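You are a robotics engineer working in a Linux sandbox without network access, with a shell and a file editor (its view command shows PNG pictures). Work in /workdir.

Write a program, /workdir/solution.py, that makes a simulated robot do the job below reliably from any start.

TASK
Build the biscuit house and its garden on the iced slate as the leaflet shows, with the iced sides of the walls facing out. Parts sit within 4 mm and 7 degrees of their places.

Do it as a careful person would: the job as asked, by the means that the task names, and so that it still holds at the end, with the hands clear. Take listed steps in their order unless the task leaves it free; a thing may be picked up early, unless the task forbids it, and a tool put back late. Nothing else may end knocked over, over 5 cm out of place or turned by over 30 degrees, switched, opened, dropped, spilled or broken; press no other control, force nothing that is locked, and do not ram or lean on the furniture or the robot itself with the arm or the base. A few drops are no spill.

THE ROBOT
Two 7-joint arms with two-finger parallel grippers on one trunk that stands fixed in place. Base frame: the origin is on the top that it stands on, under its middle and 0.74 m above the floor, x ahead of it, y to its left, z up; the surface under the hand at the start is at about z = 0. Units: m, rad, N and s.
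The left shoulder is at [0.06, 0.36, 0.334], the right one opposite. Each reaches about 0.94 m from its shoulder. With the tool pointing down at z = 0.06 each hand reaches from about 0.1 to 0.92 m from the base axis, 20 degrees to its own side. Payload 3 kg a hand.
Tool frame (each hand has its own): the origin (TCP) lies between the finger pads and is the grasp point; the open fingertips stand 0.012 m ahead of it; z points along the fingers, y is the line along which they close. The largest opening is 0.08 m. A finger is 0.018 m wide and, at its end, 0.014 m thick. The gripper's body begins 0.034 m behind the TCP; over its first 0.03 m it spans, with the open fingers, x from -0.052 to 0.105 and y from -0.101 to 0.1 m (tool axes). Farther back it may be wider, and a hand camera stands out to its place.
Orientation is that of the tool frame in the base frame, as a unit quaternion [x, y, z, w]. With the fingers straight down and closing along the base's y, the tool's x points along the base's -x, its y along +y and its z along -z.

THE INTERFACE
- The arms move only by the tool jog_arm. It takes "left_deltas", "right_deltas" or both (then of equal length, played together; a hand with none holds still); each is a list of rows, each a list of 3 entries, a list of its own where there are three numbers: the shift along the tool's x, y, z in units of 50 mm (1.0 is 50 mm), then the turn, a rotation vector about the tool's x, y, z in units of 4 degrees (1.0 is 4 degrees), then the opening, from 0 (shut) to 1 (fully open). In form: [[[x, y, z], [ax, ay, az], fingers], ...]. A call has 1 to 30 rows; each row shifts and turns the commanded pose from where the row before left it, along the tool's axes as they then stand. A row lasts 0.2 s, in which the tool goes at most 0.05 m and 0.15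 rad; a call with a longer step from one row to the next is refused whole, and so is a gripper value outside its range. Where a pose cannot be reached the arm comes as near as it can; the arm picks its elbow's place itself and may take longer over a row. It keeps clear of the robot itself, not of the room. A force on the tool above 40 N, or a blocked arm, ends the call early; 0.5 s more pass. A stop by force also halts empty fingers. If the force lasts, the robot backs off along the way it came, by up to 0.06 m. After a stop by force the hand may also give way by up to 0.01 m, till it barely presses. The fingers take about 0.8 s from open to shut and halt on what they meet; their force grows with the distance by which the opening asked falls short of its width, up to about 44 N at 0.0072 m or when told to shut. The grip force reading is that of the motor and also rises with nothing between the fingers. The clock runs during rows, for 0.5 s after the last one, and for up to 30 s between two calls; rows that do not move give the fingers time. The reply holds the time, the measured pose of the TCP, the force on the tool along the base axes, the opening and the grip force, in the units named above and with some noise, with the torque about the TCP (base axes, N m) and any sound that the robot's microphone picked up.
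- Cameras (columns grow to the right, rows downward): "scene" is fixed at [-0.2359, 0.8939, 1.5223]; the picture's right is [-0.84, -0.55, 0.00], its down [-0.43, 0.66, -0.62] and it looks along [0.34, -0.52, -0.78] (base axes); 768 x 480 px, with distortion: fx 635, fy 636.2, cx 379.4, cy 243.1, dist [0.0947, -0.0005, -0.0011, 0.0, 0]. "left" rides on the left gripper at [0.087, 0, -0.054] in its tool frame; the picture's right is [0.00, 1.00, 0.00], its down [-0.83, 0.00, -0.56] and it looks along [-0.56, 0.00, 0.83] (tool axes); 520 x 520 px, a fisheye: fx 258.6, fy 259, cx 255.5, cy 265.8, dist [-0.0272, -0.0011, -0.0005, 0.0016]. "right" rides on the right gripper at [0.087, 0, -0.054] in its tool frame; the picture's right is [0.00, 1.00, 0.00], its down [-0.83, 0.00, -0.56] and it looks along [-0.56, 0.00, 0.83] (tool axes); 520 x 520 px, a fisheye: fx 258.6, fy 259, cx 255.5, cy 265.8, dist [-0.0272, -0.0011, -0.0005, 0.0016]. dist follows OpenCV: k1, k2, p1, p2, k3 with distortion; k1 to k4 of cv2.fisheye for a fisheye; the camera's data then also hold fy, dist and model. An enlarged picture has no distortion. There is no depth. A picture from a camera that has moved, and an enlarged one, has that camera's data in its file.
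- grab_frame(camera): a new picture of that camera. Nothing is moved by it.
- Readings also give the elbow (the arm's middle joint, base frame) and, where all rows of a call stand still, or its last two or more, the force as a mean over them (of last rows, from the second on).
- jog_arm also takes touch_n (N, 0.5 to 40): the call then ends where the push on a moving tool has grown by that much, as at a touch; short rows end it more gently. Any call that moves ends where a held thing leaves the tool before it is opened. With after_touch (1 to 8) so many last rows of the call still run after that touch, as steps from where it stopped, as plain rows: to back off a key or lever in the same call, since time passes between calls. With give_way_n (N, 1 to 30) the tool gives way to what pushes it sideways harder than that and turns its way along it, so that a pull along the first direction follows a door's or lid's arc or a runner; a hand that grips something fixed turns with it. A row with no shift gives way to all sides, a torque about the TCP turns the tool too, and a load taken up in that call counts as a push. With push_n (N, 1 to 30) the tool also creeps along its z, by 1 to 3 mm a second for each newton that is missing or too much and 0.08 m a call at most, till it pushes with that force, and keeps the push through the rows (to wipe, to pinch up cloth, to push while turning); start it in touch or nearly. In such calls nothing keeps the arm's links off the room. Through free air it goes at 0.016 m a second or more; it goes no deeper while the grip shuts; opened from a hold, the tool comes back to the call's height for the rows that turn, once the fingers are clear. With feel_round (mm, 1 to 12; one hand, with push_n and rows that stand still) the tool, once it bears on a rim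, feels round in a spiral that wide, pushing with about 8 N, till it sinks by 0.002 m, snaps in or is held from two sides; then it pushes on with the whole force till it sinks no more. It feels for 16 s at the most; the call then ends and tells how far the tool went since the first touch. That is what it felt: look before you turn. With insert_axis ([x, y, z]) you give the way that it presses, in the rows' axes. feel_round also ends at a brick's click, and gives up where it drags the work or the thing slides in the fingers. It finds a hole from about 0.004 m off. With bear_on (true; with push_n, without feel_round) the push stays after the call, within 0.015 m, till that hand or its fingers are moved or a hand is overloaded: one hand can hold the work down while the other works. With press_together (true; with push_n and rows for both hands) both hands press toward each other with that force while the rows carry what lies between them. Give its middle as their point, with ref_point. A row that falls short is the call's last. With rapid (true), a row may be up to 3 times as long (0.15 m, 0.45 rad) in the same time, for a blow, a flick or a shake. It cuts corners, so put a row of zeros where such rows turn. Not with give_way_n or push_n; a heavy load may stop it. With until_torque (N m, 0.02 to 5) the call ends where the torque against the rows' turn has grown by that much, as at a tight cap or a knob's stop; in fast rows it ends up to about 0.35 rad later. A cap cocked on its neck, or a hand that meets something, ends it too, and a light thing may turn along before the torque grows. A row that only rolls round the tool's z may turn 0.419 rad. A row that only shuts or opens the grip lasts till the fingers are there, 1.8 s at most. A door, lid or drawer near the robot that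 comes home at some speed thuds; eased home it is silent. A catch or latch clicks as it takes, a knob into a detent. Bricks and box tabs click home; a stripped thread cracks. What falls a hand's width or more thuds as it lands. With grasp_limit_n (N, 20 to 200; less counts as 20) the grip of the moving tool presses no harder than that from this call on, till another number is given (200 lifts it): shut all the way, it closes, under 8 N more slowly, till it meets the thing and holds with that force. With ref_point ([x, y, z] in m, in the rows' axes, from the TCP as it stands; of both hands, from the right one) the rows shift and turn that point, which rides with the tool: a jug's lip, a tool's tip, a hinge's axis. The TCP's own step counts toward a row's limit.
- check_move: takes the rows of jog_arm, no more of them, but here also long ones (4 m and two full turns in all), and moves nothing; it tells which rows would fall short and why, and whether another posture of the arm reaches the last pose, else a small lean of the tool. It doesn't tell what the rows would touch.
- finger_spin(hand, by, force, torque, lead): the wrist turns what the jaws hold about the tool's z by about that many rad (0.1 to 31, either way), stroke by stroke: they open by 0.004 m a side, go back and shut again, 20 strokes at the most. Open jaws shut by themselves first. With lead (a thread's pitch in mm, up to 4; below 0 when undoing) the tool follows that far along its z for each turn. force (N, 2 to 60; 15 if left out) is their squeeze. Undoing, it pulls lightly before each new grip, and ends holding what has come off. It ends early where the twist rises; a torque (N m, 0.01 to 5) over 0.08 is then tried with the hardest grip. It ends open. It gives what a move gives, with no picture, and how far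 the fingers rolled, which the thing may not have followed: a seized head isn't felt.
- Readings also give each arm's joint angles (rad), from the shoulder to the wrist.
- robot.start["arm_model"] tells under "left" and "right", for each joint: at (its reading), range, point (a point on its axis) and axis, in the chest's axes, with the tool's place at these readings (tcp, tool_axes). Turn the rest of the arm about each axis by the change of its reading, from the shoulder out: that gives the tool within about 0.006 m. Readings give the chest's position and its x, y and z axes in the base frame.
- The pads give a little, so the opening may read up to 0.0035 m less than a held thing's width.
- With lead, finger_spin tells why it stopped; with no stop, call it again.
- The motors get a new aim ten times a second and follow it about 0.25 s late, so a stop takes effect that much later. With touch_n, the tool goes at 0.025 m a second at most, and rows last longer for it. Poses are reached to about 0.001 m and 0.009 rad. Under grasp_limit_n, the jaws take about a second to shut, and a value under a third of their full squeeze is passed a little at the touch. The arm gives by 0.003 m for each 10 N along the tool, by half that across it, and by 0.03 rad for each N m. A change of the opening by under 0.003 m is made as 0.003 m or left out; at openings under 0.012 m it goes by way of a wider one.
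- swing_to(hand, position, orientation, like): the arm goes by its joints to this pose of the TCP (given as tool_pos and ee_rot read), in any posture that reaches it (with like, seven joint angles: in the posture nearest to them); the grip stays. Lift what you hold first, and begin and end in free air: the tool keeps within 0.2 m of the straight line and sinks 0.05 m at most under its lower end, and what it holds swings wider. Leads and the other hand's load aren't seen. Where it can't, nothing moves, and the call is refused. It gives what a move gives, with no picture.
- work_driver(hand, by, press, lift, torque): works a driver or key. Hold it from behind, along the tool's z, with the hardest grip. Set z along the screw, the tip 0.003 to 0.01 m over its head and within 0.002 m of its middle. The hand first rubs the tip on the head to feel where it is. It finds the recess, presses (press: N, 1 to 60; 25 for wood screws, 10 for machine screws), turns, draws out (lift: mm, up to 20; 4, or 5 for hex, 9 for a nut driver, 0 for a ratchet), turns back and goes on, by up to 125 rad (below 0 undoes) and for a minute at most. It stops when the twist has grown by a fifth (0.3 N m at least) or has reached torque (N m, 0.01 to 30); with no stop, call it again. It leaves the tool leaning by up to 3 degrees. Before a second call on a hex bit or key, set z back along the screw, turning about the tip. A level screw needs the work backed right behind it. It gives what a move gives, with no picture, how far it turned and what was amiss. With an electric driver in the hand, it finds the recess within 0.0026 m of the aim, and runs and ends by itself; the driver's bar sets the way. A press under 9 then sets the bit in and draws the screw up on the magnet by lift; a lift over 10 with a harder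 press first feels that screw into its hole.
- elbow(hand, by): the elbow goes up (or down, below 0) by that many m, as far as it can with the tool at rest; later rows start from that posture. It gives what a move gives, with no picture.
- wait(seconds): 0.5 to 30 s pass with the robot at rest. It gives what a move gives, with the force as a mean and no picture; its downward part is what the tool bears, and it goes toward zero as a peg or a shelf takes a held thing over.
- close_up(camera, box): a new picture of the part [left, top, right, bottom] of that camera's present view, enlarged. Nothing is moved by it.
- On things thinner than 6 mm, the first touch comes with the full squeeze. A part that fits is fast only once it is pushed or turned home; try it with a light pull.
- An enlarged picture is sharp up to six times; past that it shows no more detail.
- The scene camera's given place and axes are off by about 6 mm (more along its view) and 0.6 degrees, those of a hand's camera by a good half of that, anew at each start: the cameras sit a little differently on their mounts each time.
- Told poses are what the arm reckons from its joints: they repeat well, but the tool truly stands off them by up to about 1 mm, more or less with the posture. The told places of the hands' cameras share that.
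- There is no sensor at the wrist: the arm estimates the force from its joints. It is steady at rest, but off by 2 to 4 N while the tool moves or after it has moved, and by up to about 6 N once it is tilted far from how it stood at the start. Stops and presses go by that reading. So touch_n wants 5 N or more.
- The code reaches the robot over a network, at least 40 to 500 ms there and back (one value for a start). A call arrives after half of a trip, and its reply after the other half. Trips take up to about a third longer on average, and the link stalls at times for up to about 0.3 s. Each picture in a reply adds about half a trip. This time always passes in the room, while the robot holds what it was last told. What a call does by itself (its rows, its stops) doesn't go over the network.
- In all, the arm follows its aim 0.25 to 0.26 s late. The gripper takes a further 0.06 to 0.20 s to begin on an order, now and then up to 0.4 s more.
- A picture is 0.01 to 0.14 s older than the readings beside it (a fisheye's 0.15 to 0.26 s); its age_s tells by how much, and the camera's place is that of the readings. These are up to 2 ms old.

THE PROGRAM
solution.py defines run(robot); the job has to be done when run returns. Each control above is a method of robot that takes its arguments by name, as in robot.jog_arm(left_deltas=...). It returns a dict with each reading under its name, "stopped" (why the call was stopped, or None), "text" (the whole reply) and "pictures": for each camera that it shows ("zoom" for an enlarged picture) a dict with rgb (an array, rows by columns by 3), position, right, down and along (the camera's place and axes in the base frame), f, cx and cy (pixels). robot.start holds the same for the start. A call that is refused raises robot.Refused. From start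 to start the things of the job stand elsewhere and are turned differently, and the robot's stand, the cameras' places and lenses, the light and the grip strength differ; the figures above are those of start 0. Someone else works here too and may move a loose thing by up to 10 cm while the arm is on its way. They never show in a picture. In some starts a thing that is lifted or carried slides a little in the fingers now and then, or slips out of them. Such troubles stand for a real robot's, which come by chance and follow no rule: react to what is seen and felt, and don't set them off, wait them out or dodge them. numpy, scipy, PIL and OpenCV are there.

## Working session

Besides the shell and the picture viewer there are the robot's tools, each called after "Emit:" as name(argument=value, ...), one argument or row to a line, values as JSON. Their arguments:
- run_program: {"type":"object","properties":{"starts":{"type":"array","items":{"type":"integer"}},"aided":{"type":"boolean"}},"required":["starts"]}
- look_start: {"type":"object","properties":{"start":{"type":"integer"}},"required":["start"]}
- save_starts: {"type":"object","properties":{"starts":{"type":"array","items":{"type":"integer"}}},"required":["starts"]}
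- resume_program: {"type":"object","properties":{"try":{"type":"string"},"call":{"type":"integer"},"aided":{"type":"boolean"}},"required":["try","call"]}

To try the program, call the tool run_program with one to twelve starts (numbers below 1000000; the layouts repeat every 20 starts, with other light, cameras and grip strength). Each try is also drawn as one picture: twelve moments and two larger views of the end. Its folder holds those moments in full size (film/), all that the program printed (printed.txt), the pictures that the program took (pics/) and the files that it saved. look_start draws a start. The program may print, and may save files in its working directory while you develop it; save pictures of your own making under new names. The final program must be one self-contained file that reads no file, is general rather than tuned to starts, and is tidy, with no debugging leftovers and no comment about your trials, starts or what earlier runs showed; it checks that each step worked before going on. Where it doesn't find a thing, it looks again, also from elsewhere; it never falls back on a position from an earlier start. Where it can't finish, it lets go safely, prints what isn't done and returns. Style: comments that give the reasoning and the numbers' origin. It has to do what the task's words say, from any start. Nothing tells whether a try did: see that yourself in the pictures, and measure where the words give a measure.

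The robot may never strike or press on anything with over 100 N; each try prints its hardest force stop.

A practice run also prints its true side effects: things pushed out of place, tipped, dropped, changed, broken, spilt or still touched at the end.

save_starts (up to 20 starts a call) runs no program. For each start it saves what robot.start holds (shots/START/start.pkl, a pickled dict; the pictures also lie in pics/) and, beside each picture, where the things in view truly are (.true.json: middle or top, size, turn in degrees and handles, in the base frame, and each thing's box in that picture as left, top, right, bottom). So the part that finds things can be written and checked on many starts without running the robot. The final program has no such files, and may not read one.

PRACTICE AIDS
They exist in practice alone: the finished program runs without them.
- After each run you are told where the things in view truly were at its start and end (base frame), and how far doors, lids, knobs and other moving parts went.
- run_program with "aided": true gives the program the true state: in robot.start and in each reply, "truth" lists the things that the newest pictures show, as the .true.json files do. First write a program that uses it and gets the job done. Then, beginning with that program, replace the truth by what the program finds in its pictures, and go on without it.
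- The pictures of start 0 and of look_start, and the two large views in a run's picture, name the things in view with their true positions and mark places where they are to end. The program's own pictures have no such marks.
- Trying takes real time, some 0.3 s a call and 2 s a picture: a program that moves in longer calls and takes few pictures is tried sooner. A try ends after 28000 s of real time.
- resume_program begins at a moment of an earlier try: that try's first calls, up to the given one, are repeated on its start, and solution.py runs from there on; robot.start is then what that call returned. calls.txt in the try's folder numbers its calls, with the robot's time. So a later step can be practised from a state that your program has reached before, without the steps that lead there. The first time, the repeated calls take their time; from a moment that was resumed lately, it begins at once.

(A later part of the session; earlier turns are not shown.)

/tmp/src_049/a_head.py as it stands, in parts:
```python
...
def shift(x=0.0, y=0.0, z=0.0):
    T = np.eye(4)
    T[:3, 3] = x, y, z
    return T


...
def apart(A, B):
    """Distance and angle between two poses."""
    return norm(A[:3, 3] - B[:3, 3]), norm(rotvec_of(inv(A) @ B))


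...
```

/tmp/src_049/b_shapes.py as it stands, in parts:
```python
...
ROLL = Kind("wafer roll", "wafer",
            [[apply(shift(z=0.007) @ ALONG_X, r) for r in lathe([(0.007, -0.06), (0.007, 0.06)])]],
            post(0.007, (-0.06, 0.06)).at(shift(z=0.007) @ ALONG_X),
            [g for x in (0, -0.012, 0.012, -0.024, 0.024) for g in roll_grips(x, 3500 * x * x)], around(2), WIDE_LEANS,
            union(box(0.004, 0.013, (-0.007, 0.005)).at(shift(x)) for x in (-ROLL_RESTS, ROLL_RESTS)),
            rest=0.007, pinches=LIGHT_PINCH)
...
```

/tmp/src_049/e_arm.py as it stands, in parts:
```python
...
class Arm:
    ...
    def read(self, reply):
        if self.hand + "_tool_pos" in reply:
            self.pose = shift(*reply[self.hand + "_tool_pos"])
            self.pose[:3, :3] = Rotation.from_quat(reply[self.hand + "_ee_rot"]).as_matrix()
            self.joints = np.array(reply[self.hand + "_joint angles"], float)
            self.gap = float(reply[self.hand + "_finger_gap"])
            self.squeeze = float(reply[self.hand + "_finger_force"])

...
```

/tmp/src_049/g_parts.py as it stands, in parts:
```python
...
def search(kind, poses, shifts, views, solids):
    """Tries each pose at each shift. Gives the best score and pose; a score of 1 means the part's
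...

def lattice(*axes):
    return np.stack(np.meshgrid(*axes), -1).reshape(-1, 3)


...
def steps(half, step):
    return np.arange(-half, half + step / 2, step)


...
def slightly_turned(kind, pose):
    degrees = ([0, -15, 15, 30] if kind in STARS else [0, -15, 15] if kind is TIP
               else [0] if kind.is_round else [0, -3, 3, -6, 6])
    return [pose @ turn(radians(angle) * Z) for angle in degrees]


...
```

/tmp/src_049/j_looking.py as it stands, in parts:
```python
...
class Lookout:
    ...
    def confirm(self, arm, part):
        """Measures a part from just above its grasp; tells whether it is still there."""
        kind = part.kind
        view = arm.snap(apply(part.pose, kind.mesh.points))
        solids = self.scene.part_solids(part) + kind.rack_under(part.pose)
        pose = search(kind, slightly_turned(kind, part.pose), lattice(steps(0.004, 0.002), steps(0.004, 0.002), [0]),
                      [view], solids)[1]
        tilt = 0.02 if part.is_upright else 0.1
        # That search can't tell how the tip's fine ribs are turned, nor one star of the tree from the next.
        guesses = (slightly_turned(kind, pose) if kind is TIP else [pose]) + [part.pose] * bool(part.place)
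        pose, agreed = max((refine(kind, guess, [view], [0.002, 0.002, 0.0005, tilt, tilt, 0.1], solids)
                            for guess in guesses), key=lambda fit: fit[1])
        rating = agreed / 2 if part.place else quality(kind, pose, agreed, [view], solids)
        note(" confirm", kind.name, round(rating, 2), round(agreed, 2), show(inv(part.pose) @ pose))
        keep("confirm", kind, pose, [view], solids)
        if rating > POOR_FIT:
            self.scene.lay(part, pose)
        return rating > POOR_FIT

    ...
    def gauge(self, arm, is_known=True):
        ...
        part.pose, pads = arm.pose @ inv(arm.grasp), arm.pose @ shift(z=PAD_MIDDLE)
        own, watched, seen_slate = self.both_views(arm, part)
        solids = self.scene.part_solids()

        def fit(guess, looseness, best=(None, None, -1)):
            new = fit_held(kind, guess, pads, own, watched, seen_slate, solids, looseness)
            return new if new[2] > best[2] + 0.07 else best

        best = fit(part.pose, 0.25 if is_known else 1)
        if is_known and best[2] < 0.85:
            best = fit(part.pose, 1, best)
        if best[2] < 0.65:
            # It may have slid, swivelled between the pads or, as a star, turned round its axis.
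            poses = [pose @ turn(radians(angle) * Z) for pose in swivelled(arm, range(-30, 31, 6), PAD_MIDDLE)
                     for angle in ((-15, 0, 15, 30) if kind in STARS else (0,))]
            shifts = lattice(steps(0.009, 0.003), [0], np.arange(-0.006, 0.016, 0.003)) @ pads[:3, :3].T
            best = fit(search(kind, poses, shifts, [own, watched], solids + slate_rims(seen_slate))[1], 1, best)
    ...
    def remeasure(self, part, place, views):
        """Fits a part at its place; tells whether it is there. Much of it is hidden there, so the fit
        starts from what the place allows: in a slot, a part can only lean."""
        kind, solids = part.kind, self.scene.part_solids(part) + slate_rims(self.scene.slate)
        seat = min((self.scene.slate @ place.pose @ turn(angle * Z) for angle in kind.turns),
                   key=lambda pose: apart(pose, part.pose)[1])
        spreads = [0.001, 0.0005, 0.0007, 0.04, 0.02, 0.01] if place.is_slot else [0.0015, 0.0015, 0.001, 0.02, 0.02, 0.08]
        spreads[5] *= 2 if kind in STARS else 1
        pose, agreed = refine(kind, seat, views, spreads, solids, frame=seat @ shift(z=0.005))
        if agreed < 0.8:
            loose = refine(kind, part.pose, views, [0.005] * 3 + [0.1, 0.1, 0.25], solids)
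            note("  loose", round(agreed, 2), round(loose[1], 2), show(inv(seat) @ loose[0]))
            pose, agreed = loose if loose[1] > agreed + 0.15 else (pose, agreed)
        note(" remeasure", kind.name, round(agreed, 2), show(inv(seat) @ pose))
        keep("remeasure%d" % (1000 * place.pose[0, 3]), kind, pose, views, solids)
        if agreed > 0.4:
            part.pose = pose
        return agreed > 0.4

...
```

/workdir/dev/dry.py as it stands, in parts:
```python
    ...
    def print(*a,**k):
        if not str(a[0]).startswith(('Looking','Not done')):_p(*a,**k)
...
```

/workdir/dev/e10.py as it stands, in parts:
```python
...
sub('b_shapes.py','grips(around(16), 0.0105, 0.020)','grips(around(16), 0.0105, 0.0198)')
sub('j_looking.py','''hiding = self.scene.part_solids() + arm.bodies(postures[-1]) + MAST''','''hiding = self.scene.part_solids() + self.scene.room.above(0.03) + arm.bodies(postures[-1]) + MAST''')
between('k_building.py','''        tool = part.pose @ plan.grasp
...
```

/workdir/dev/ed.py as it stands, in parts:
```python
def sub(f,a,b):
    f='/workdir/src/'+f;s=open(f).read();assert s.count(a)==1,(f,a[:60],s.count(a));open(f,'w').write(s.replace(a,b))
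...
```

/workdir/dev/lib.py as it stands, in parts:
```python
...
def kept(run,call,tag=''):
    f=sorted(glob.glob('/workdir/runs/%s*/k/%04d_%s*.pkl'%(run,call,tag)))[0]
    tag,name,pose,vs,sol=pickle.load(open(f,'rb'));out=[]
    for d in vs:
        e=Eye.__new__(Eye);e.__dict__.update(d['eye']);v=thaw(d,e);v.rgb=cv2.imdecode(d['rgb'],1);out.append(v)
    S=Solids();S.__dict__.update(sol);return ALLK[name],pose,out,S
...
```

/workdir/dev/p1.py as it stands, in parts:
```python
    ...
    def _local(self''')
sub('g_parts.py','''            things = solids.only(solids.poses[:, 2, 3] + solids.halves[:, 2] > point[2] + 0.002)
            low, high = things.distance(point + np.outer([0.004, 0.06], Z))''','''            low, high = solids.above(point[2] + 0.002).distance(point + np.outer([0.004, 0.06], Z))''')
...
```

View /workdir/pics/m.png

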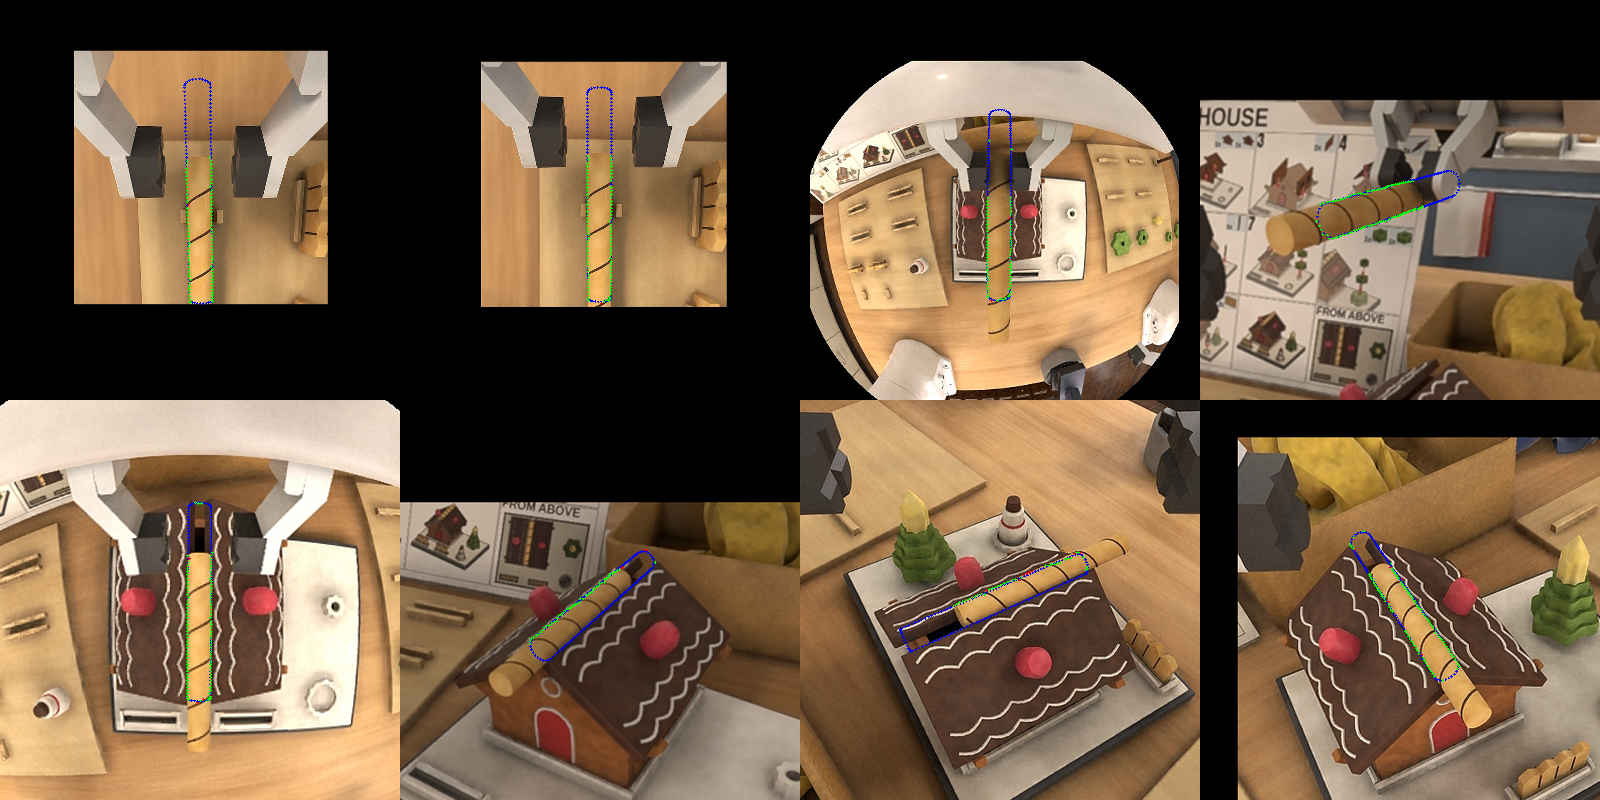

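```bash
cd /workdir && export OMP_NUM_THREADS=1 && cat src/d_view.py | sed -n 1,142p && sed -n 245,262p src/b_shapes.py
```

```text
# ---------------------------------------------------------------- pictures

IMAGE_CIRCLE = 270      # px; the fisheye's picture is black beyond about 285
FISHEYE_OFFSET = (-0.4, -0.13)      # px; by this much it differs from its own enlargements

# Colours with the icing taken as white: log(R/G), log(G/B) and log(G), then the spread of each.
# They were measured on the parts and the bench under several lights, and hardly differ between those.
COLOURS = {"biscuit": ((0.44, 0.49, -0.8), (0.06, 0.08, 0.5)),
           "wafer": ((0.22, 0.47, -0.4), (0.05, 0.05, 0.4)),
           "chocolate": ((0.28, 0.14, -1.4), (0.085, 0.095, 0.35)),
           "green": ((-0.22, 0.67, -0.7), (0.08, 0.16, 0.6)),
           "meringue": ((0.08, 0.53, -0.4), (0.04, 0.09, 0.5)),
           "sugar": ((0.02, 0.04, -0.3), (0.07, 0.06, 0.45)),
           "red": ((1.0, -0.02, -1.2), (0.3, 0.12, 0.6)),
           "board": ((0.155, 0.28, -0.5), (0.035, 0.04, 0.5)),
           "table": ((0.24, 0.33, -0.6), (0.035, 0.045, 0.5))}


class Lens:
    """A hand camera's projection: the fisheye, or the plain pinhole of an enlarged picture."""

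    def __init__(self, picture):
        self.focal = np.array([picture["f"], picture.get("fy", picture["f"])])
        self.centre = np.array([picture["cx"], picture["cy"]])
        self.size = np.array(picture["rgb"].shape[1::-1])
        self.bend = None
        if picture.get("model") == "fisheye":
            self.bend = np.r_[picture["dist"][::-1], 1]
            self.centre += FISHEYE_OFFSET

    def project(self, local):
        if self.bend is None:
            return self.centre + self.focal * local[..., :2] / np.maximum(local[..., 2:], 1e-3)
        side = norm(local[..., :2], axis=-1, keepdims=True) + 1e-12
        angle = np.arctan2(side, local[..., 2:])
        return self.centre + self.focal * local[..., :2] * angle * np.polyval(self.bend, angle ** 2) / side

    def rays(self, pixels):
        flat = (pixels - self.centre) / self.focal
        if self.bend is None:
            return unit(np.concatenate([flat, np.ones_like(flat[..., :1])], -1))
        angle = bent = norm(flat, axis=-1, keepdims=True)
        for _ in range(5):
            angle = bent / np.polyval(self.bend, angle ** 2)
        return np.concatenate([unit(flat) * np.sin(angle), np.cos(angle)], -1)

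    def covers(self, pixels, margin=2):
        inside = ((pixels > margin) & (pixels < self.size - 1 - margin)).all(-1)
        return inside if self.bend is None else inside & (norm(pixels - self.centre, axis=-1) < IMAGE_CIRCLE)


def camera_pose(picture):
    T = shift(*picture["position"])
    T[:3, :3] = Rotation.from_matrix(np.c_[picture["right"], picture["down"], picture["along"]]).as_matrix()
    return T


def sample(image, pixels):
    """The image at these pixels, interpolated. (OpenCV takes 32767 points a row at most.)"""
    flat = np.float32(pixels).reshape(-1, 2)
    rows = np.resize(flat, (len(flat) // 4096 + 1, 4096, 2))
    values = cv2.remap(image, rows, None, cv2.INTER_LINEAR, borderMode=cv2.BORDER_REPLICATE)
    return values.reshape(-1, *image.shape[2:])[:len(flat)].reshape(pixels.shape[:-1] + image.shape[2:])


class View:
    """A picture with its camera, and the robot's own bodies as they stood when it was taken."""

    def __init__(self, picture, eye, robot_bodies):
        self.rgb, self.lens, self.eye, self.robot_bodies = picture["rgb"], Lens(picture), eye, robot_bodies
        self.told = camera_pose(picture)
        self.tool = self.told @ inv(eye.mount)

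    @property
    def camera(self):
        return self.told @ self.eye.correction

    @property
    def position(self):
        return self.camera[:3, 3]

    def open_pixels(self):
        """1 where the picture shows the room, 0 where the robot is in the way."""
        coarse = np.stack(np.meshgrid(*(np.arange(2.5, n, 6) for n in self.lens.size)), -1)
        rays = self.lens.rays(coarse.reshape(-1, 2)) @ self.camera[:3, :3].T
        ends = self.position + rays * np.minimum(1, self.position[2] / np.maximum(-rays[:, 2:], 1e-3))
        hidden = self.robot_bodies.hide(self.position, ends, 0.002).reshape(coarse.shape[:2])
        return np.float32(np.kron(~hidden, np.ones((6, 6))))

    def colour_odds(self):
        """For each colour, how likely each pixel is to be of it rather than of any other."""
        smooth = cv2.GaussianBlur(np.float32(self.rgb), (0, 0), 0.7)
        r, g, b = cv2.split(np.log((smooth + 2) / self.eye.white))
        tints = cv2.merge([r - g, g - b, g])
        burnt = smooth[..., [0, 1, 1]] > 249       # there the true numbers may be any amount higher
        density = {}
        for name, (mean, spread) in COLOURS.items():
            off = (tints - np.float32(mean)) / np.float32(spread)
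            off[burnt & (off < 0)] *= 0.3
            density[name] = np.exp(-0.5 * np.einsum("ijk,ijk->ij", off, off)) / np.float32(np.prod(spread))
        total = sum(density.values()) + 15      # the rest: a colour that is none of these
        yellow = density["wafer"] + density["meringue"]
        for name in ("wafer", "meringue"):      # only their red tells these two apart
            density[name] = np.where(burnt[..., 0], yellow, density[name])
        return {name: np.uint8(255 * d / total) for name, d in density.items()}

    def likeness(self, colours):
        return sum(np.float32(self.colour_odds[name]) for name in colours.split()) / 255

    def project(self, points):
        camera = self.camera
        return self.lens.project((points - camera[:3, 3]) @ camera[:3, :3])

    def is_open(self, pixels):
        return self.lens.covers(pixels) & (sample(self.open_pixels, pixels) > 0.5)

    def pixel_size(self, point):
        """What one pixel measures at that point."""
        return norm(point - self.position) / self.lens.focal[0]

    def sees(self, points, solids=Solids()):
        return self.lens.covers(self.project(points)) & ~(self.robot_bodies + solids).hide(self.position, points)


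class Eye:
    """A hand camera: where it is said to sit on the tool, and what calibration adds to that."""

    def __init__(self, picture, tool):
        self.lens, self.mount = Lens(picture), inv(tool) @ camera_pose(picture)
        self.correction = np.eye(4)
        self.white = np.ones(3, np.float32)

    def box_round(self, points, tool):
        """The square of the fisheye's picture that holds these points; 90 px is the sharpest."""
        pixels = self.lens.project(apply(inv(tool @ self.mount @ self.correction), points))
        low, high = pixels.min(0), pixels.max(0)
        half = np.clip((high - low).max() / 2 + 4, 45, self.lens.size.min() / 2)
        middle = np.clip((low + high) / 2, half, self.lens.size - half)
        return [int(v) for v in np.r_[middle - half, middle + half]]
            [[[(0.035, -0.065, z), (0.035, 0.065, z), (-0.035, 0.065, z), (-0.035, -0.065, z)]
              for z in (0, 0.006)]],
            box(0.035, 0.065, (0, 0.006)) + post(0.009, (0.006, 0.026)),
            grips(around(8), KNOB, 0.0172), around(2), (-30, -15, 0, 15, 30),
            box(0.035, 0.065, (-0.008, 0)), rest=0.008, pinches=FIRM_PINCH)
# Points and tangents of the four scalloped lines of icing on a roof, which show better than its edges.
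ROOF_PIPING = np.swapaxes([[(side * (x + 0.004 * math.sin(a % pi)), 0.02 * a / pi, 0.0065),
                            unit(np.array([side * 0.004 * math.cos(a % pi), 0.02 / pi, 0]))]
                           for side in (1, -1) for x in (0.016, 0.028) for a in np.arange(-23.5, 24) * pi / 8], 0, 1)
ROLL_RESTS = 0.04       # it lies on two rests, so far from its middle
ROLL = Kind("wafer roll", "wafer",
            [[apply(shift(z=0.007) @ ALONG_X, r) for r in lathe([(0.007, -0.06), (0.007, 0.06)])]],
            post(0.007, (-0.06, 0.06)).at(shift(z=0.007) @ ALONG_X),
            [g for x in (0, -0.012, 0.012, -0.024, 0.024) for g in roll_grips(x, 3500 * x * x)], around(2), WIDE_LEANS,
            union(box(0.004, 0.013, (-0.007, 0.005)).at(shift(x)) for x in (-ROLL_RESTS, ROLL_RESTS)),
            rest=0.007, pinches=LIGHT_PINCH)
STICK = Kind("chocolate stick", "chocolate", [lathe([(0.004, 0), (0.004, 0.071), (0.003, 0.072)])],
             post(0.004, (0, 0.072)), grips(around(12), 0.058, 0.008) + grips(around(12), 0.036, 0.008, cost=1.5),
```

```bash
cd /workdir && export OMP_NUM_THREADS=1 && cat > dev/t93.py <<'E'
exec(open('/workdir/dev/lib.py').read())
for R in sorted(glob.glob('/workdir/runs/04[89]_*')):
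    R=R.split('/')[-1];out=[]
    for f in sorted(glob.glob('/workdir/runs/%s/k/*waferroll.pkl'%R)):
        n=f.split('/')[-1];call=int(n[:4]);tag=n[5:-4]
        k,T,vs,S=kept(R,call,tag)
        xs=steps(.06,.004)
        sc=np.array([search(k,[T@shift(x)],np.zeros((1,3)),vs,S)[0] for x in xs])
        i=sc.argmax()
        out.append('%s%d:%d(%.2f/%.2f)'%(tag[0],call,round(1000*xs[i]),sc[i],sc[len(xs)//2]) if abs(xs[i])>.001 else tag[0])
    print(R,' '.join(out),flush=True)
E
time python dev/t93.py
```

```text
048_start140 c c g g g r r r r
048_start141 c c g g g r r r r
048_start142 c c g g g r r r r
048_start143 c c g g g r r r r
048_start144 c c g g g r r r
048_start145 c g g g r r r r r r r r r r
048_start146 c c g g g r r r r
048_start147 c c396:-52(0.45/0.24) c c492:-52(0.46/0.21) c c589:-60(0.47/0.28) c c668:-60(0.42/0.26) c c747:-60(0.50/0.29)
048_start148 c c g g g r r r r r r
048_start149 c c g g g r r r r
048_start150 c c g g g r r r r r r
048_start151 c c g g g r r r r r r
049_start152 c g g g r r r r r r
049_start153 c c g g g r r r r
049_start154 c c g g g g r r r r r
049_start155 c c c c g g g r r r r
049_start156 c c g g g r r r r
049_start157 
049_start158 c c371:-40(0.78/0.53) c383:-36(0.80/0.53) g399:-32(0.66/0.53) g403:-36(0.69/0.61) g409:-32(0.70/0.60) r414:-32(0.64/0.36) r519:-36(0.54/0.33) r574:-36(0.56/0.36) r735:-36(0.56/0.36) r917:-36(0.57/0.37)
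049_start159 c c g g g r r r r
049_start160 c c463:12(0.66/0.62) c g g g r r r r r r r
049_start161 c c g g g r r r r
049_start162 c c368:-48(0.76/0.74) g g g r r r r r
049_start167 c c c g g g r r r r r r
real	1m31.240s
user	1m26.502s
sys	0m3.236s
```

```bash
cd /workdir && export OMP_NUM_THREADS=1 && cat > /tmp/e.py <<'E'
exec(open('/workdir/dev/ed.py').read())
sub('g_parts.py','''def lattice(*axes):''','''def slid(kind, pose, views, solids):
    """The roll's long sides fit anywhere along it, so it is searched for in that direction first."""
    def score(length):
        return search(kind, [pose @ shift(length)], np.zeros((1, 3)), views, solids)[0] - abs(length)

    return pose @ shift(max(steps(0.06, 0.004), key=score)) if kind is ROLL else pose


def lattice(*axes):''')
sub('j_looking.py','''        pose = search(kind, slightly_turned(kind, part.pose), lattice(steps(0.004, 0.002), steps(0.004, 0.002), [0]),
                      [view], solids)[1]''','''        pose = search(kind, slightly_turned(kind, slid(kind, part.pose, [view], solids)),
                      lattice(steps(0.004, 0.002), steps(0.004, 0.002), [0]), [view], solids)[1]''')
sub('j_looking.py','''        best = fit(part.pose, 0.25 if is_known else 1)''','''        best = fit(part.pose, 0.25) if is_known else fit(slid(kind, part.pose, [own, watched], solids), 1)''')
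sub('j_looking.py','''                   key=lambda pose: apart(pose, part.pose)[1])
        spreads =''','''                   key=lambda pose: apart(pose, part.pose)[1])
        seat = slid(kind, seat, views, solids)
        spreads =''')
E
python /tmp/e.py; python dev/lg.py 049:157 0 100000 'held|pinch|slate|exact|fit |fallen|remeasure|loose|JUDGE|watcher' | cut -c1-170 | tail -70; tail -5 runs/049_start157/printed.txt
```

```text
 56 == FILL round window gable clock 77.4 real 169
 56 PLAN round window gable left 0.35 [0.6 0.0 82.9 0.0 -170.0 -0.0]
 59 confirm round window gable 0.51 0.65 [0.4 -0.3 0.3 0.0 -0.4 -0.3]
 65 grip 0.0056 0.006 [-0.3 0.4 -0.4 0.1 -0.0 -0.2]
 83 seated round window gable [0.2 -0.3 -0.1 -0.1 -0.1 0.1]
 88 == FILL door gable clock 142.0 real 250
 88 PLAN door gable right 0.53 [-0.0 0.0 81.5 0.0 180.0 0.0]
 97 confirm door gable 0.53 0.74 [5.8 -0.1 0.5 0.3 -0.5 -0.3]
 101 grip 0.0056 0.006 [0.2 -0.3 0.6 -0.1 -0.1 -0.1]
 103 SLIP at jog_arm right [345.7 296.6 211.4 -127.3 -127.1 -0.4] other [-20.3 986.4 456.0 -134.2 118.1 2.7] clock 167.8
 103 TROUBLE the door gable slipped out of the fingers
 155 icing wall [[0.163,0.0],[0,0.0]] [2.5 0. ]
 155 icing wall [[0.205,0.001],[0,0.0]] [1.9 0. ]
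 155 icing door gable [[0.031,0.108],[0,0.0]] [4.2 0. ]
 155 == FILL door gable clock 252.6 real 366
 155 PLAN door gable right 0.48 [0.0 -0.0 81.5 -180.0 0.0 0.0]
 161 confirm door gable 0.8 0.98 [2.1 -0.3 -0.4 0.2 0.1 0.1]
 164 grip 0.005 0.006 [0.2 0.1 -0.4 -0.0 0.2 0.1]
 182 !! right row 9: touch F [1.3,-1.0,2.2] gap 0.005
 182 stopped right stopped in row 9 (right hand): the force on the tool changed by as much as was asked; the commanded pose now lies on the row's line,as far along as the
 185 seated door gable [0.1 -1.0 -1.0 0.1 0.1 -0.1]
 208 == FILL wall clock 350.1 real 475
 208 PLAN wall left 0.16 [-0.0 -0.0 49.5 0.0 180.0 0.0]
 211 confirm wall 0.58 0.7 [-0.1 -0.4 0.2 -0.4 -0.4 -0.2]
 215 grip 0.006 0.006 [-0.1 0.6 0.4 0.1 0.1 -0.4]
 219 SLIP at swing_to left [398.2 112.3 242.0 -117.9 -135.7 0.5] other [340.4 -514.2 402.9 44.1 172.2 -0.9] clock 369.1
 219 TROUBLE the wall slipped out of the fingers
 266 icing wall [[0.216,0.001],[0,0.0]] [2.2 0. ]
 266 icing wall [[0,0.0],[0.167,0.0]] [0. 2.5]
 266 == FILL wall clock 438.7 real 584
 266 PLAN wall right 0.33 [0.0 0.0 49.5 -180.0 0.0 0.0]
 271 confirm wall 0.57 0.69 [1.3 -0.6 0.4 -0.3 0.3 0.3]
 274 grip 0.006 0.006 [-0.1 0.0 -0.2 0.0 0.0 0.1]
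 294 seated wall [-0.0 0.2 -0.5 -0.2 0.2 0.2]
 299 == FILL wall clock 507.3 real 661
 299 SHOVE wall right 3.1 [0. 0.06 0. ] [436.7 -28.8 58.5 -168.6 -1.9 -22.2] 0.08
 305 confirm wall 0.17 0.46 [0.8 4.9 0.3 6.3 -0.6 -0.1]
 305 TROUBLE the wall is no longer where it was seen
 354 icing wall [[0.15,0.0],[0,0.0]] [-2.2 0. ]
 354 == FILL wall clock 622.6 real 805
 354 SHOVE wall right 3.5 [0. 0.06 0. ] [447.2 -108.8 85.6 149.7 14.4 24.9] 0.08
 357 confirm wall 0.21 0.5 [0.3 5.1 0.2 6.7 -0.3 -0.2]
 409 icing wall [[0,0.0],[0.148,0.0]] [0. 2.2]
 409 == FILL wall clock 739.9 real 969
 409 SHOVE wall right 3.46 [0. 0.06 0. ] [447.2 -108.6 86.0 149.7 14.4 24.9] 0.08
 412 confirm wall 0.22 0.5 [0.3 5.3 0.2 6.9 -0.1 -0.4]
 464 icing wall [[0.146,0.0],[0,0.0]] [2.2 0. ]
 464 == FILL wall clock 857.0 real 1113
 464 SHOVE wall right 3.49 [0. 0.06 0. ] [447.3 -108.7 85.8 149.7 14.4 24.9] 0.08
 467 confirm wall 0.21 0.49 [-0.0 4.4 1.6 5.7 1.0 -0.8]
 519 icing wall [[0.15,0.0],[0,0.0]] [2.3 0. ]
 519 == FILL wall clock 972.6 real 1307
 519 SHOVE wall right 3.5 [0. 0.06 0. ] [447.4 -108.7 85.8 149.7 14.4 24.9] 0.08
 522 confirm wall 0.21 0.5 [0.4 5.1 0.2 6.9 -0.2 -0.2]
 574 icing wall [[0.147,0.0],[0,0.0]] [2.2 0. ]
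 574 == FILL wall clock 1089.8 real 1447
 574 SHOVE wall right 3.51 [0. 0.06 0. ] [447.3 -108.8 85.7 149.7 14.4 24.9] 0.08
 577 confirm wall 0.22 0.51 [0.0 4.8 1.6 6.2 0.9 -0.7]
 629 icing wall [[0.149,0.0],[0,0.0]] [2.3 0. ]
 629 == FILL wall clock 1205.8 real 1604
 629 SHOVE wall right 3.44 [0. 0.06 0. ] [447.2 -108.6 86.2 149.7 14.4 24.9] 0.08
 632 confirm wall 0.22 0.51 [0.3 5.2 0.2 6.8 -0.0 -0.4]
 684 icing wall [[0,0.0],[0.147,0.0]] [0. 2.3]
 684 == FILL wall clock 1322.9 real 1749
 684 TROUBLE no grasp suits the wall
 730 icing wall [[0.144,0.0],[0,0.0]] [2.2 0. ]
 730 == FILL wall clock 1401.8 real 1842
 730 TROUBLE no grasp suits the wall
 731 CAP
 731 END real 1847 cpu 372 MB 475
Looking again: the wall slipped out of the fingers.
Looking again: the wall is no longer where it was seen.
Looking again: no grasp suits the wall.
Looking again: no grasp suits the wall.
dev cap
```

```bash
cd /workdir && cat src/i_grasps.py
```

```text
# ---------------------------------------------------------------- choosing a grasp

APPROACH = 0.06         # the hand looks at a part from so far above its grasp
FINGER_ROOMS = (0.005, 0.0), (0.003, 1.0)   # between an open pad and the part on the way to it, and its cost
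RELEASE_ROOM = 0.004    # the same, after letting go
# A hand that takes a part from the other comes from so far away, so wide open, and no nearer to it than this.
STAND_OFF, TAKING_GAP, HAND_ROOM = 0.08, 0.03, 0.018


def backed_off(tool, distance):
    """The tool lifted as steeply as it can be without moving along the line on which it closes."""
    return shift(*distance * unit(Z - tool[2, 1] * tool[:3, 1])) @ tool


def fingertip_depth(tool):
    """How far the lowest corner of a fingertip lies under the middle of the pads."""
    return -(PAD_END - PAD_MIDDLE) * tool[2, 2] + 0.009 * abs(tool[2, 0])


def slant_cost(tool):
    return 0.75 * math.acos(np.clip(-tool[2, 2], -1, 1)) ** 2 + 0.5 * tool[2, 1] ** 2


def star_drop(kind, grasp):
    """How far a star in this grasp has to slide down by itself, since the hand must stay 3.5 mm off the
    stick. A fall may turn the star and tilt the stick; the more the hand leans, the lower it gets."""
    drops = np.arange(0.0007, 0.02, 0.001)
    tops = np.outer(STICK_TOP - SOCKET_TOP - STARS.index(kind) * STAR_THICKNESS - drops, Z)
    return drops[np.argmax(HAND_BODY.at(grasp).distance(disc(tops[:, None], 0.004)).min(1) > 0.0035)]


def grasps(part, grips):
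    """The tool's poses in the part's frame, each with the width there and a cost for its slant."""
    kind, lies = part.kind, part.pose[2, 2] < 0.7
    floor = apply(part.pose, kind.mesh.points)[:, 2].min()
    for frame, width, cost in grips:
        for lean in np.radians(np.arange(-110, 120, 10)) if lies else kind.leans:
            pads = part.pose @ frame @ tool_down(0, lean)
            if not lies:    # a slanting fingertip reaches lower by its corner, so the grasp moves up
                pads = backed_off(pads, fingertip_depth(tool_down(0, lean)) - (PAD_END - PAD_MIDDLE))
            if pads[2, 2] < -0.5 and abs(pads[2, 1]) < 0.6:
                # The fingertips stay 2 mm off the floor. Beside a step they reach only 3 mm past the grip.
                least, most = max(0, floor + 0.002 - pads[2, 3] + fingertip_depth(pads)), fingertip_depth(pads) - 0.003
                for extra, rise in enumerate([least, most] if lies and most > least else [least]):
                    grasp = inv(part.pose) @ backed_off(pads, rise) @ shift(z=-PAD_MIDDLE)
                    fall = star_drop(kind, grasp) if kind in STARS else 0
                    yield grasp, width, cost + extra + slant_cost(pads) + 100 * fall


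def face_holds(kind):
    """A biscuit is taken by its faces, 13 mm in from any long edge. Each hold is a frame at the lowest
    corner of the fingertips, with z out of the biscuit, then the tool's lean, the width and a cost."""
    corners = kind.mesh.faces[1] * [1, 0, 1]
    for a, b in zip(corners, np.roll(corners, -1, 0)):
        for share, lean in itertools.product((0.25, 0.5, 0.75) if norm(b - a) > 0.03 else (), range(-30, 45, 15)):
            edge = shift(*a + share * (b - a)) @ turn(math.atan2(b[2] - a[2], a[0] - b[0]) * Y)
            yield edge @ shift(z=-0.0135), lean, 0.006, abs(share - 0.5)


def edge_holds(kind, face):
    """A biscuit is taken from over this face, 3 to 7 mm down its edges; the tool may be tilted. A wall is
    taken by its long edges. A gable is too wide for the jaws, but for the line from its foot to a hook's tip."""
    foot, tip = (np.array([x, 0, z]) for x, z in (GABLE_OUTLINE[0], GABLE_OUTLINE[4]))
    lines = ([(x * X, x * X + 2 * WALL.middle) for x in np.linspace(-0.036, 0.036, 6)] if kind is WALL
             else [(foot * [end, 1, 1], tip * [end, 1, 1]) for end in (1, -1)])
    for (a, b), tilt, lean, depth in itertools.product(lines, np.radians([0, -7, 7, -15, 15]),
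                                                       (0, -7, 7, -15, 15, -30, 30, -45, 45), (0.007, 0.0045, 0.003)):
        middle, width = shift(*(a + b) / 2) @ turn(math.asin(unit(b - a)[0]) * Y), norm(b - a)
        if kind is WALL or abs(lean) <= 15 and depth > 0.004:
            yield (middle @ face @ turn(tilt * X) @ shift(z=0.003 - depth - width / 2 * abs(tilt)), lean, width,
                   4 * abs(tilt) + 4 * shortfall(depth, 0.007))


def rim_grasps(part):
    """The grasps for a wall or gable that has fallen."""
    face = turn(-math.copysign(pi / 2, part.pose[2, 1]) * X)
    options = [*face_holds(part.kind), *edge_holds(part.kind, face)]
    for (frame, lean, width, cost), heading in itertools.product(options, around(2)):
        slant = turn(radians(lean) * Y) @ tool_down(heading)
        grasp = frame @ raised(slant, fingertip_depth(slant)) @ shift(z=-PAD_MIDDLE)
        if (part.pose @ grasp)[2, 2] < -0.6:
            yield grasp, width, cost + slant_cost(part.pose @ grasp) + radians(abs(lean))


def any_grasps(part):
    return rim_grasps(part) if part.kind in PANELS and not part.is_upright else grasps(part, part.kind.grips)


def lying_flat(part):
    """The part's pose after its flat side, if it is a fallen panel, has been turned level."""
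    normal = part.pose[:3, 1] * np.sign(part.pose[2, 1])
    tilt = unit(np.cross(normal, Z)) * math.acos(min(1.0, normal[2])) * (part.kind in PANELS)
    return turned(part.kind, part.pose, tilt @ part.pose[:3, :3])


def crowding(tools, gap, solids, own=Solids()):
    """What it costs to have the hand at these poses among the solids; infinite if it would touch.
    `own` is the part that lies between the fingers."""
    solids, cost = solids.near(tools[-1][:3, 3], 0.22), 0.0
    for skin, things, least, wanted in ((finger_skin(round(gap, 3)), solids, 0.001, 0.005),
                                        (BODY_SKIN, solids + own, 0.003, 0.015)):
        gaps = np.inf
        for tool in tools[::-1]:
            gaps = np.minimum(gaps, things.distances(apply(tool, skin)).min(1) - least)
            if gaps.min() < 0:
                return np.inf
        cost += shortfall(gaps, wanted).sum()
    return cost


def column(scene, arm, tools, solids):
    """The cost and the postures for going down through these poses from above. It costs more where
    this arm has failed before, and on the other arm's side of the bench, since that one has to make way."""
    cost = max(0.0, -arm.side * tools[-1][1, 3] - 0.1) + sum(
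        3 for failed, end in scene.dead_ends for tool in tools
        if failed is arm and is_within(apart(tool, end), (0.015, radians(18))))
    for extra, height in enumerate((TRAVEL_HEIGHT, LOW_TRAVEL_HEIGHT)):
        top = raised(tools[0], max(0.03, height - tools[0][2, 3]))
        chain = posture_chain(arm, [top] + tools, solids, arm.other.bodies(PARKING[-1]))
        if chain:
            return cost + chain[0] + 0.5 * extra, chain[1]
    return np.inf, None


class Plan:
    """Which arm takes a part how, and its postures, from the top down, at both ends of the move."""

    def __init__(self, arm, grasp, width, opening, taking, putting=None, sequel=None):
        self.arm, self.grasp, self.width, self.opening = arm, grasp, width, opening
        self.taking, self.putting, self.cost = taking, putting, None
        self.sequel = sequel        # the other arm's plan, if the part is handed over


def cheapest(choices):
    """The best plan, or None. A choice is a cost with either a plan or further choices, whose costs
    add to it. The cheapest one is always followed up first, so most are never worked out."""
    heap, order = [(0.0, 0, choices)], itertools.count(1)
    while heap:
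        cost, _, choice = heapq.heappop(heap)
        if isinstance(choice, Plan):
            choice.cost = cost
            return choice
        for extra, further in choice:
            if np.isfinite(extra):
                heapq.heappush(heap, (cost + extra, next(order), further))
    return None


def doubt(failures, arm, grasp):
    """An arm's grasp that has failed before is chosen less readily."""
    return sum(a is arm and is_within(apart(g, grasp), (0.006, radians(15))) for a, g in failures)


def holds(options):
    """Each grasp with each opening that the fingers may have on their way to it."""
    return ((cost + extra, (grasp, width, min(width + 2 * room, MAX_GAP)))
            for grasp, width, cost in options for room, extra in FINGER_ROOMS)


def plan_move(scene, arms, part, way, failures=(), options=None, held=None):
    """The best plan to take the part and bring it along this way (in the base frame), or None.
    If it is `held` already (grasp and width), only the putting down is planned. With `options` for
    the grasp, the move doesn't turn the part."""
    strays = union(other.solids for other in scene.parts if other is not part and not other.place)
    if any(strays.distance(apply(pose, part.kind.skin)).min() < 0 for pose in way):
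        return None
    solids, fixed, known = scene.solids(without=part) + scene.columns, scene.solids() + MAST, {}

    def once(function, *arguments, key):
        """Turning a round part at its place leads to the same poses again and again."""
        key = function, key[0], (key[1].round(4) + 0).tobytes()
        if key not in known:
            known[key] = function(*arguments)
        return known[key]

    def room_to_take(grasp, width, opening):
        taking = [backed_off(part.pose @ grasp, distance) for distance in (APPROACH, 0.025, 0)]
        yield crowding(taking[1:], opening, solids, part.solids), room_to_put(grasp, width, opening, taking[::2])

    def room_to_put(grasp, width, opening=None, taking=None):
        for angle in [0.0] if options else part.kind.turns:
            putting = [pose @ turn(angle * Z) @ grasp for pose in way]
            cost = slant_cost(putting[-1]) + once(crowding, [backed_off(putting[-1], 0.025)] + putting[1:],
                                                  width + 2 * RELEASE_ROOM, solids, key=(None, putting[-1]))
            for arm in arms:
                yield (cost + doubt(failures, arm, grasp),
                       postures(arm, grasp, width, opening, taking, [putting[0], putting[-1]]))

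    def postures(arm, grasp, width, opening, taking, putting):
        cost, first = once(column, scene, arm, taking, fixed, key=(arm, taking[-1])) if taking else (0.0, None)
        if np.isfinite(cost):
            extra, second = once(column, scene, arm, putting, fixed, key=(arm, putting[-1]))
            yield cost + extra, Plan(arm, grasp, width, opening, first, second)

    return cheapest(room_to_put(*held) if held else
                    ((cost, room_to_take(*hold)) for cost, hold in holds(options or grasps(part, part.kind.grips))))


def plan_handover(scene, arms, part, way, failures):
    """For a fallen wall or gable: the plan by which one hand picks it up (unless it has done so) and
    offers it to the other, whose sequel brings it along this way. Or None."""
    kind, solids, fixed = part.kind, scene.solids(without=part) + scene.columns, scene.solids() + MAST
    sequels = [plan for grasp, width, _ in grasps(Part(kind, np.eye(4)), kind.grips) for arm in arms
               if not arm.load and (plan := plan_move(scene, [arm], part, way, held=(grasp, width)))]
    skins = np.array([apply(plan.grasp, np.r_[BODY_SKIN[::3], finger_skin(TAKING_GAP, 0.01)]) for plan in sequels])

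    def room_to_take(grasp, width, opening):
        taking = [backed_off(part.pose @ grasp, distance) for distance in (APPROACH, 0.025, 0)]
        yield crowding(taking[1:], opening, solids, part.solids), partners((grasp, width, opening), taking[::2])

    def partners(hold, taking=None):
        gaps = (HAND_BODY + fingers(hold[2])).at(hold[0]).distance(skins).min(1) - HAND_ROOM
        costs = np.where(gaps > 0, 2 * shortfall(gaps, 0.02) + [plan.cost / 2 for plan in sequels], np.inf)
        for i in np.argsort(costs)[:4]:
            yield costs[i] + doubt(failures, sequels[i].arm.other, hold[0]), postures(hold, taking, sequels[i])

    def postures(hold, taking, sequel):
        giver = sequel.arm.other
        cost, first = column(scene, giver, taking, fixed) if taking else (0.0, None)
        # The hands meet like a V, each with its wrist towards its own side.
        a, b, vee = hold[0][:3, 2], sequel.grasp[:3, 2], shift(*kind.middle)
        vee[:3, :3] = np.c_[unit(b - a), unit(np.cross(b, a)), -unit(a + b)]
        for x, y, yaw in itertools.product((0.36, 0.44), (0, -0.15, 0.15), np.radians([0, -30, 30, -60, 60])):
            pose = planar(x, y, TRAVEL_HEIGHT, giver.side * pi / 2 + yaw) @ inv(vee)
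            yield (cost + abs(y) + abs(yaw)) / 2, meeting(Plan(giver, *hold, first), sequel, pose)

    def meeting(plan, sequel, pose):
        giver, taker, away = plan.arm, sequel.arm, shift(z=-STAND_OFF)
        offering = posture_chain(giver, [pose @ plan.grasp, pose @ plan.grasp @ away], fixed, taker.bodies(PARKING[-1]))
        taking = offering and posture_chain(taker, [pose @ sequel.grasp @ away, pose @ sequel.grasp], fixed,
                                            giver.bodies(offering[1][0]).beyond((pose @ plan.grasp)[:3, 3], 0.13))
        if taking and min(clearance(giver, offering[1], fixed).min(), clearance(taker, taking[1], fixed).min()) > 0.03:
            plan.putting = offering[1]
            plan.sequel = Plan(taker, sequel.grasp, sequel.width, TAKING_GAP, taking[1], sequel.putting)
            yield (offering[0] + taking[0]) / 4, plan

    if not sequels:
        return None
    for arm in arms:
        if arm.load:
            return cheapest(partners((arm.grasp, arm.gap, arm.gap + 2 * RELEASE_ROOM)))
    # Only a hand whose palm is off the biscuit's middle leaves room for the other.
    return cheapest((cost, room_to_take(*hold)) for cost, hold in holds(rim_grasps(part))
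                    if abs(apply(hold[0], -0.06 * Z)[0]) > 0.04 or hold[0][2, 2] > 0.5)


def plan_shove(scene, arms, part, least_gain):
    """For a part that lies where no hand fits round it: a plan to move it into the open with a
    fingertip, and the shift. The fingertip pushes from behind, as deep as the plan's width says, or
    (width 0) draws a flat part by its top. The hand slants so that the rest of it stays clear."""
    others, fixed, radius = scene.solids(without=part), scene.solids() + MAST, part.kind.radius
    solids, points = (others + scene.columns).near(part.middle, 0.35), apply(part.pose, part.kind.mesh.points)
    # A board or slate on whose edge the part leans is no obstacle: it slides up there.
    low = solids.above(points[:, 2].min() + 0.002)
    low = low.only(low.distances(points * [1, 1, 0] + 0.001 * Z).min(1) > 0) + low.above(ICING_TOP + 0.002)
    tall = (others + MAST).above(0.06)
    normal = part.pose[:3, 2] if part.kind in STARS else part.pose[:3, 1] * (part.kind in (*PANELS, FENCE))
    flat = Part(part.kind, lying_flat(part))
    options = [(grasp, width) for grasp, width, cost in any_grasps(flat) if cost < 1.8]
    if not options:
        return None, None
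    hands = np.array([apply(flat.pose @ grasp, np.r_[COARSE_BODY_SKIN, finger_skin(round(width + 0.006, 3), 0.05)])
                      for grasp, width in options[::len(options) // 60 + 1]])
    slants = []     # each with its lowest corner at the origin; a square fingertip pushes straightest
    for heading, lean, tilt in itertools.product(around(24), (0, 15, 30, 40, 50), range(-40, 50, 10)):
        slant, gap = tool_down(heading, radians(lean)) @ turn(radians(tilt) * X), MAX_GAP * bool(tilt)
        corners = apply(slant, finger_skin(gap))
        lowest = corners[corners[:, 2].argmin()]
        slants.append((shift(*-lowest) @ slant, gap, corners - lowest, slant_cost(slant) + abs(math.sin(2 * heading)) / 3))

    def openness(step):
        """Beyond 0.2 from the arms' columns, 0.11 from other tall things and 0.03 from low ones, a hand is
        free. It counts most if some grasps would fit."""
        over = part.middle + step + 0.06 * Z
        return (min(0.2, scene.columns.distance(over)) + min(0.11, tall.distance(over))
                + min(0.03, low.distance(points + step).min())
                + 0.2 * np.sqrt(np.mean(low.distance(hands + step).min(1) > 0.003)))

    def gain(step):
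        gaps = np.array([low.distances(points + share * step).min(1) for share in np.linspace(0, 1, 12)])
        end = part.middle + step
        if (gaps < np.minimum(gaps[0], 0.002) - 0.001).any() or end[1] + 2 * radius > scene.left_edge:
            return -np.inf
        return openness(step) - at_first - 0.3 * norm(step) - 0.04 * (scene.floor(end) < scene.floor(part.middle))

    def spots(step):
        forward = unit(step)
        along, aside = ((points - part.middle) @ axis for axis in (forward, np.cross(Z, forward)))
        for side in (0, 1, -1):
            # Pressed ahead of its middle, a part trails behind the fingertip instead of swerving.
            for ahead in (0.4, 0.6) if abs(normal[2]) > 0.95 else ():
                offset = apply(turn(0.8 * side * Z), ahead * min(along.max(), aside.max()) * forward)
                top = ((points - part.middle) @ normal).max() - offset @ normal / normal[2]
                yield ahead + abs(side) / 2, touches(step, part.middle + offset + top * Z, 0)
            if (strip := np.abs(aside - 0.3 * side * radius) < 0.005).any():
                rear = points[strip & (along < along[strip].min() + 0.004)]
                for depth in (0.012, 0.006, 0.004):
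                    spot = np.r_[rear[:, :2].mean(0), rear[:, 2].max()] - 0.007 * forward
                    yield 10 * norm(step) + abs(side) + shortfall(depth, 0.012), touches(step, spot, depth)

    def touches(step, spot, depth):
        frame = planar(*spot, math.atan2(step[1], step[0]))
        for slant, gap, corners, cost in slants if solids.distance(spot - depth * Z) > 0.001 else ():
            tip = corners[corners[:, 2] < depth + 0.0005]
            x, y, _ = tip[tip[:, 0] > tip[:, 0].max() - 0.001].mean(0) if depth else tip.mean(0)
            yield cost, room(frame @ shift(-x, -y, -depth) @ slant, step, depth, gap)

    def room(tool, step, depth, gap):
        tools = [raised(tool, APPROACH)] + [shift(*share * step) @ tool for share in np.linspace(0, 1, 8)]
        if solids.distance(apply(tool, COARSE_BODY_SKIN)).min() > 0.003 \
                and part.solids.distance(apply(tool, finger_skin(gap))).min() > (0.002 if depth else -0.002):
            yield crowding(tools, gap, solids), postures(tools[:2] + tools[-1:], depth, gap)

    def postures(tools, depth, gap):
        for arm in arms:
            cost, chain = column(scene, arm, tools, fixed)
            yield cost, Plan(arm, inv(part.pose) @ tools[1], depth, gap, chain)

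    at_first = openness(np.zeros(3))
    ways = [step for length in (0.03, 0.06, 0.10, 0.15)
            for step in sorted((length * level(heading) for heading in around(24)), key=gain)[-3:]]
    for step in sorted(ways, key=gain, reverse=True):
        if gain(step) > least_gain and (plan := cheapest(spots(step))):
            return plan, step
    return None, None
```

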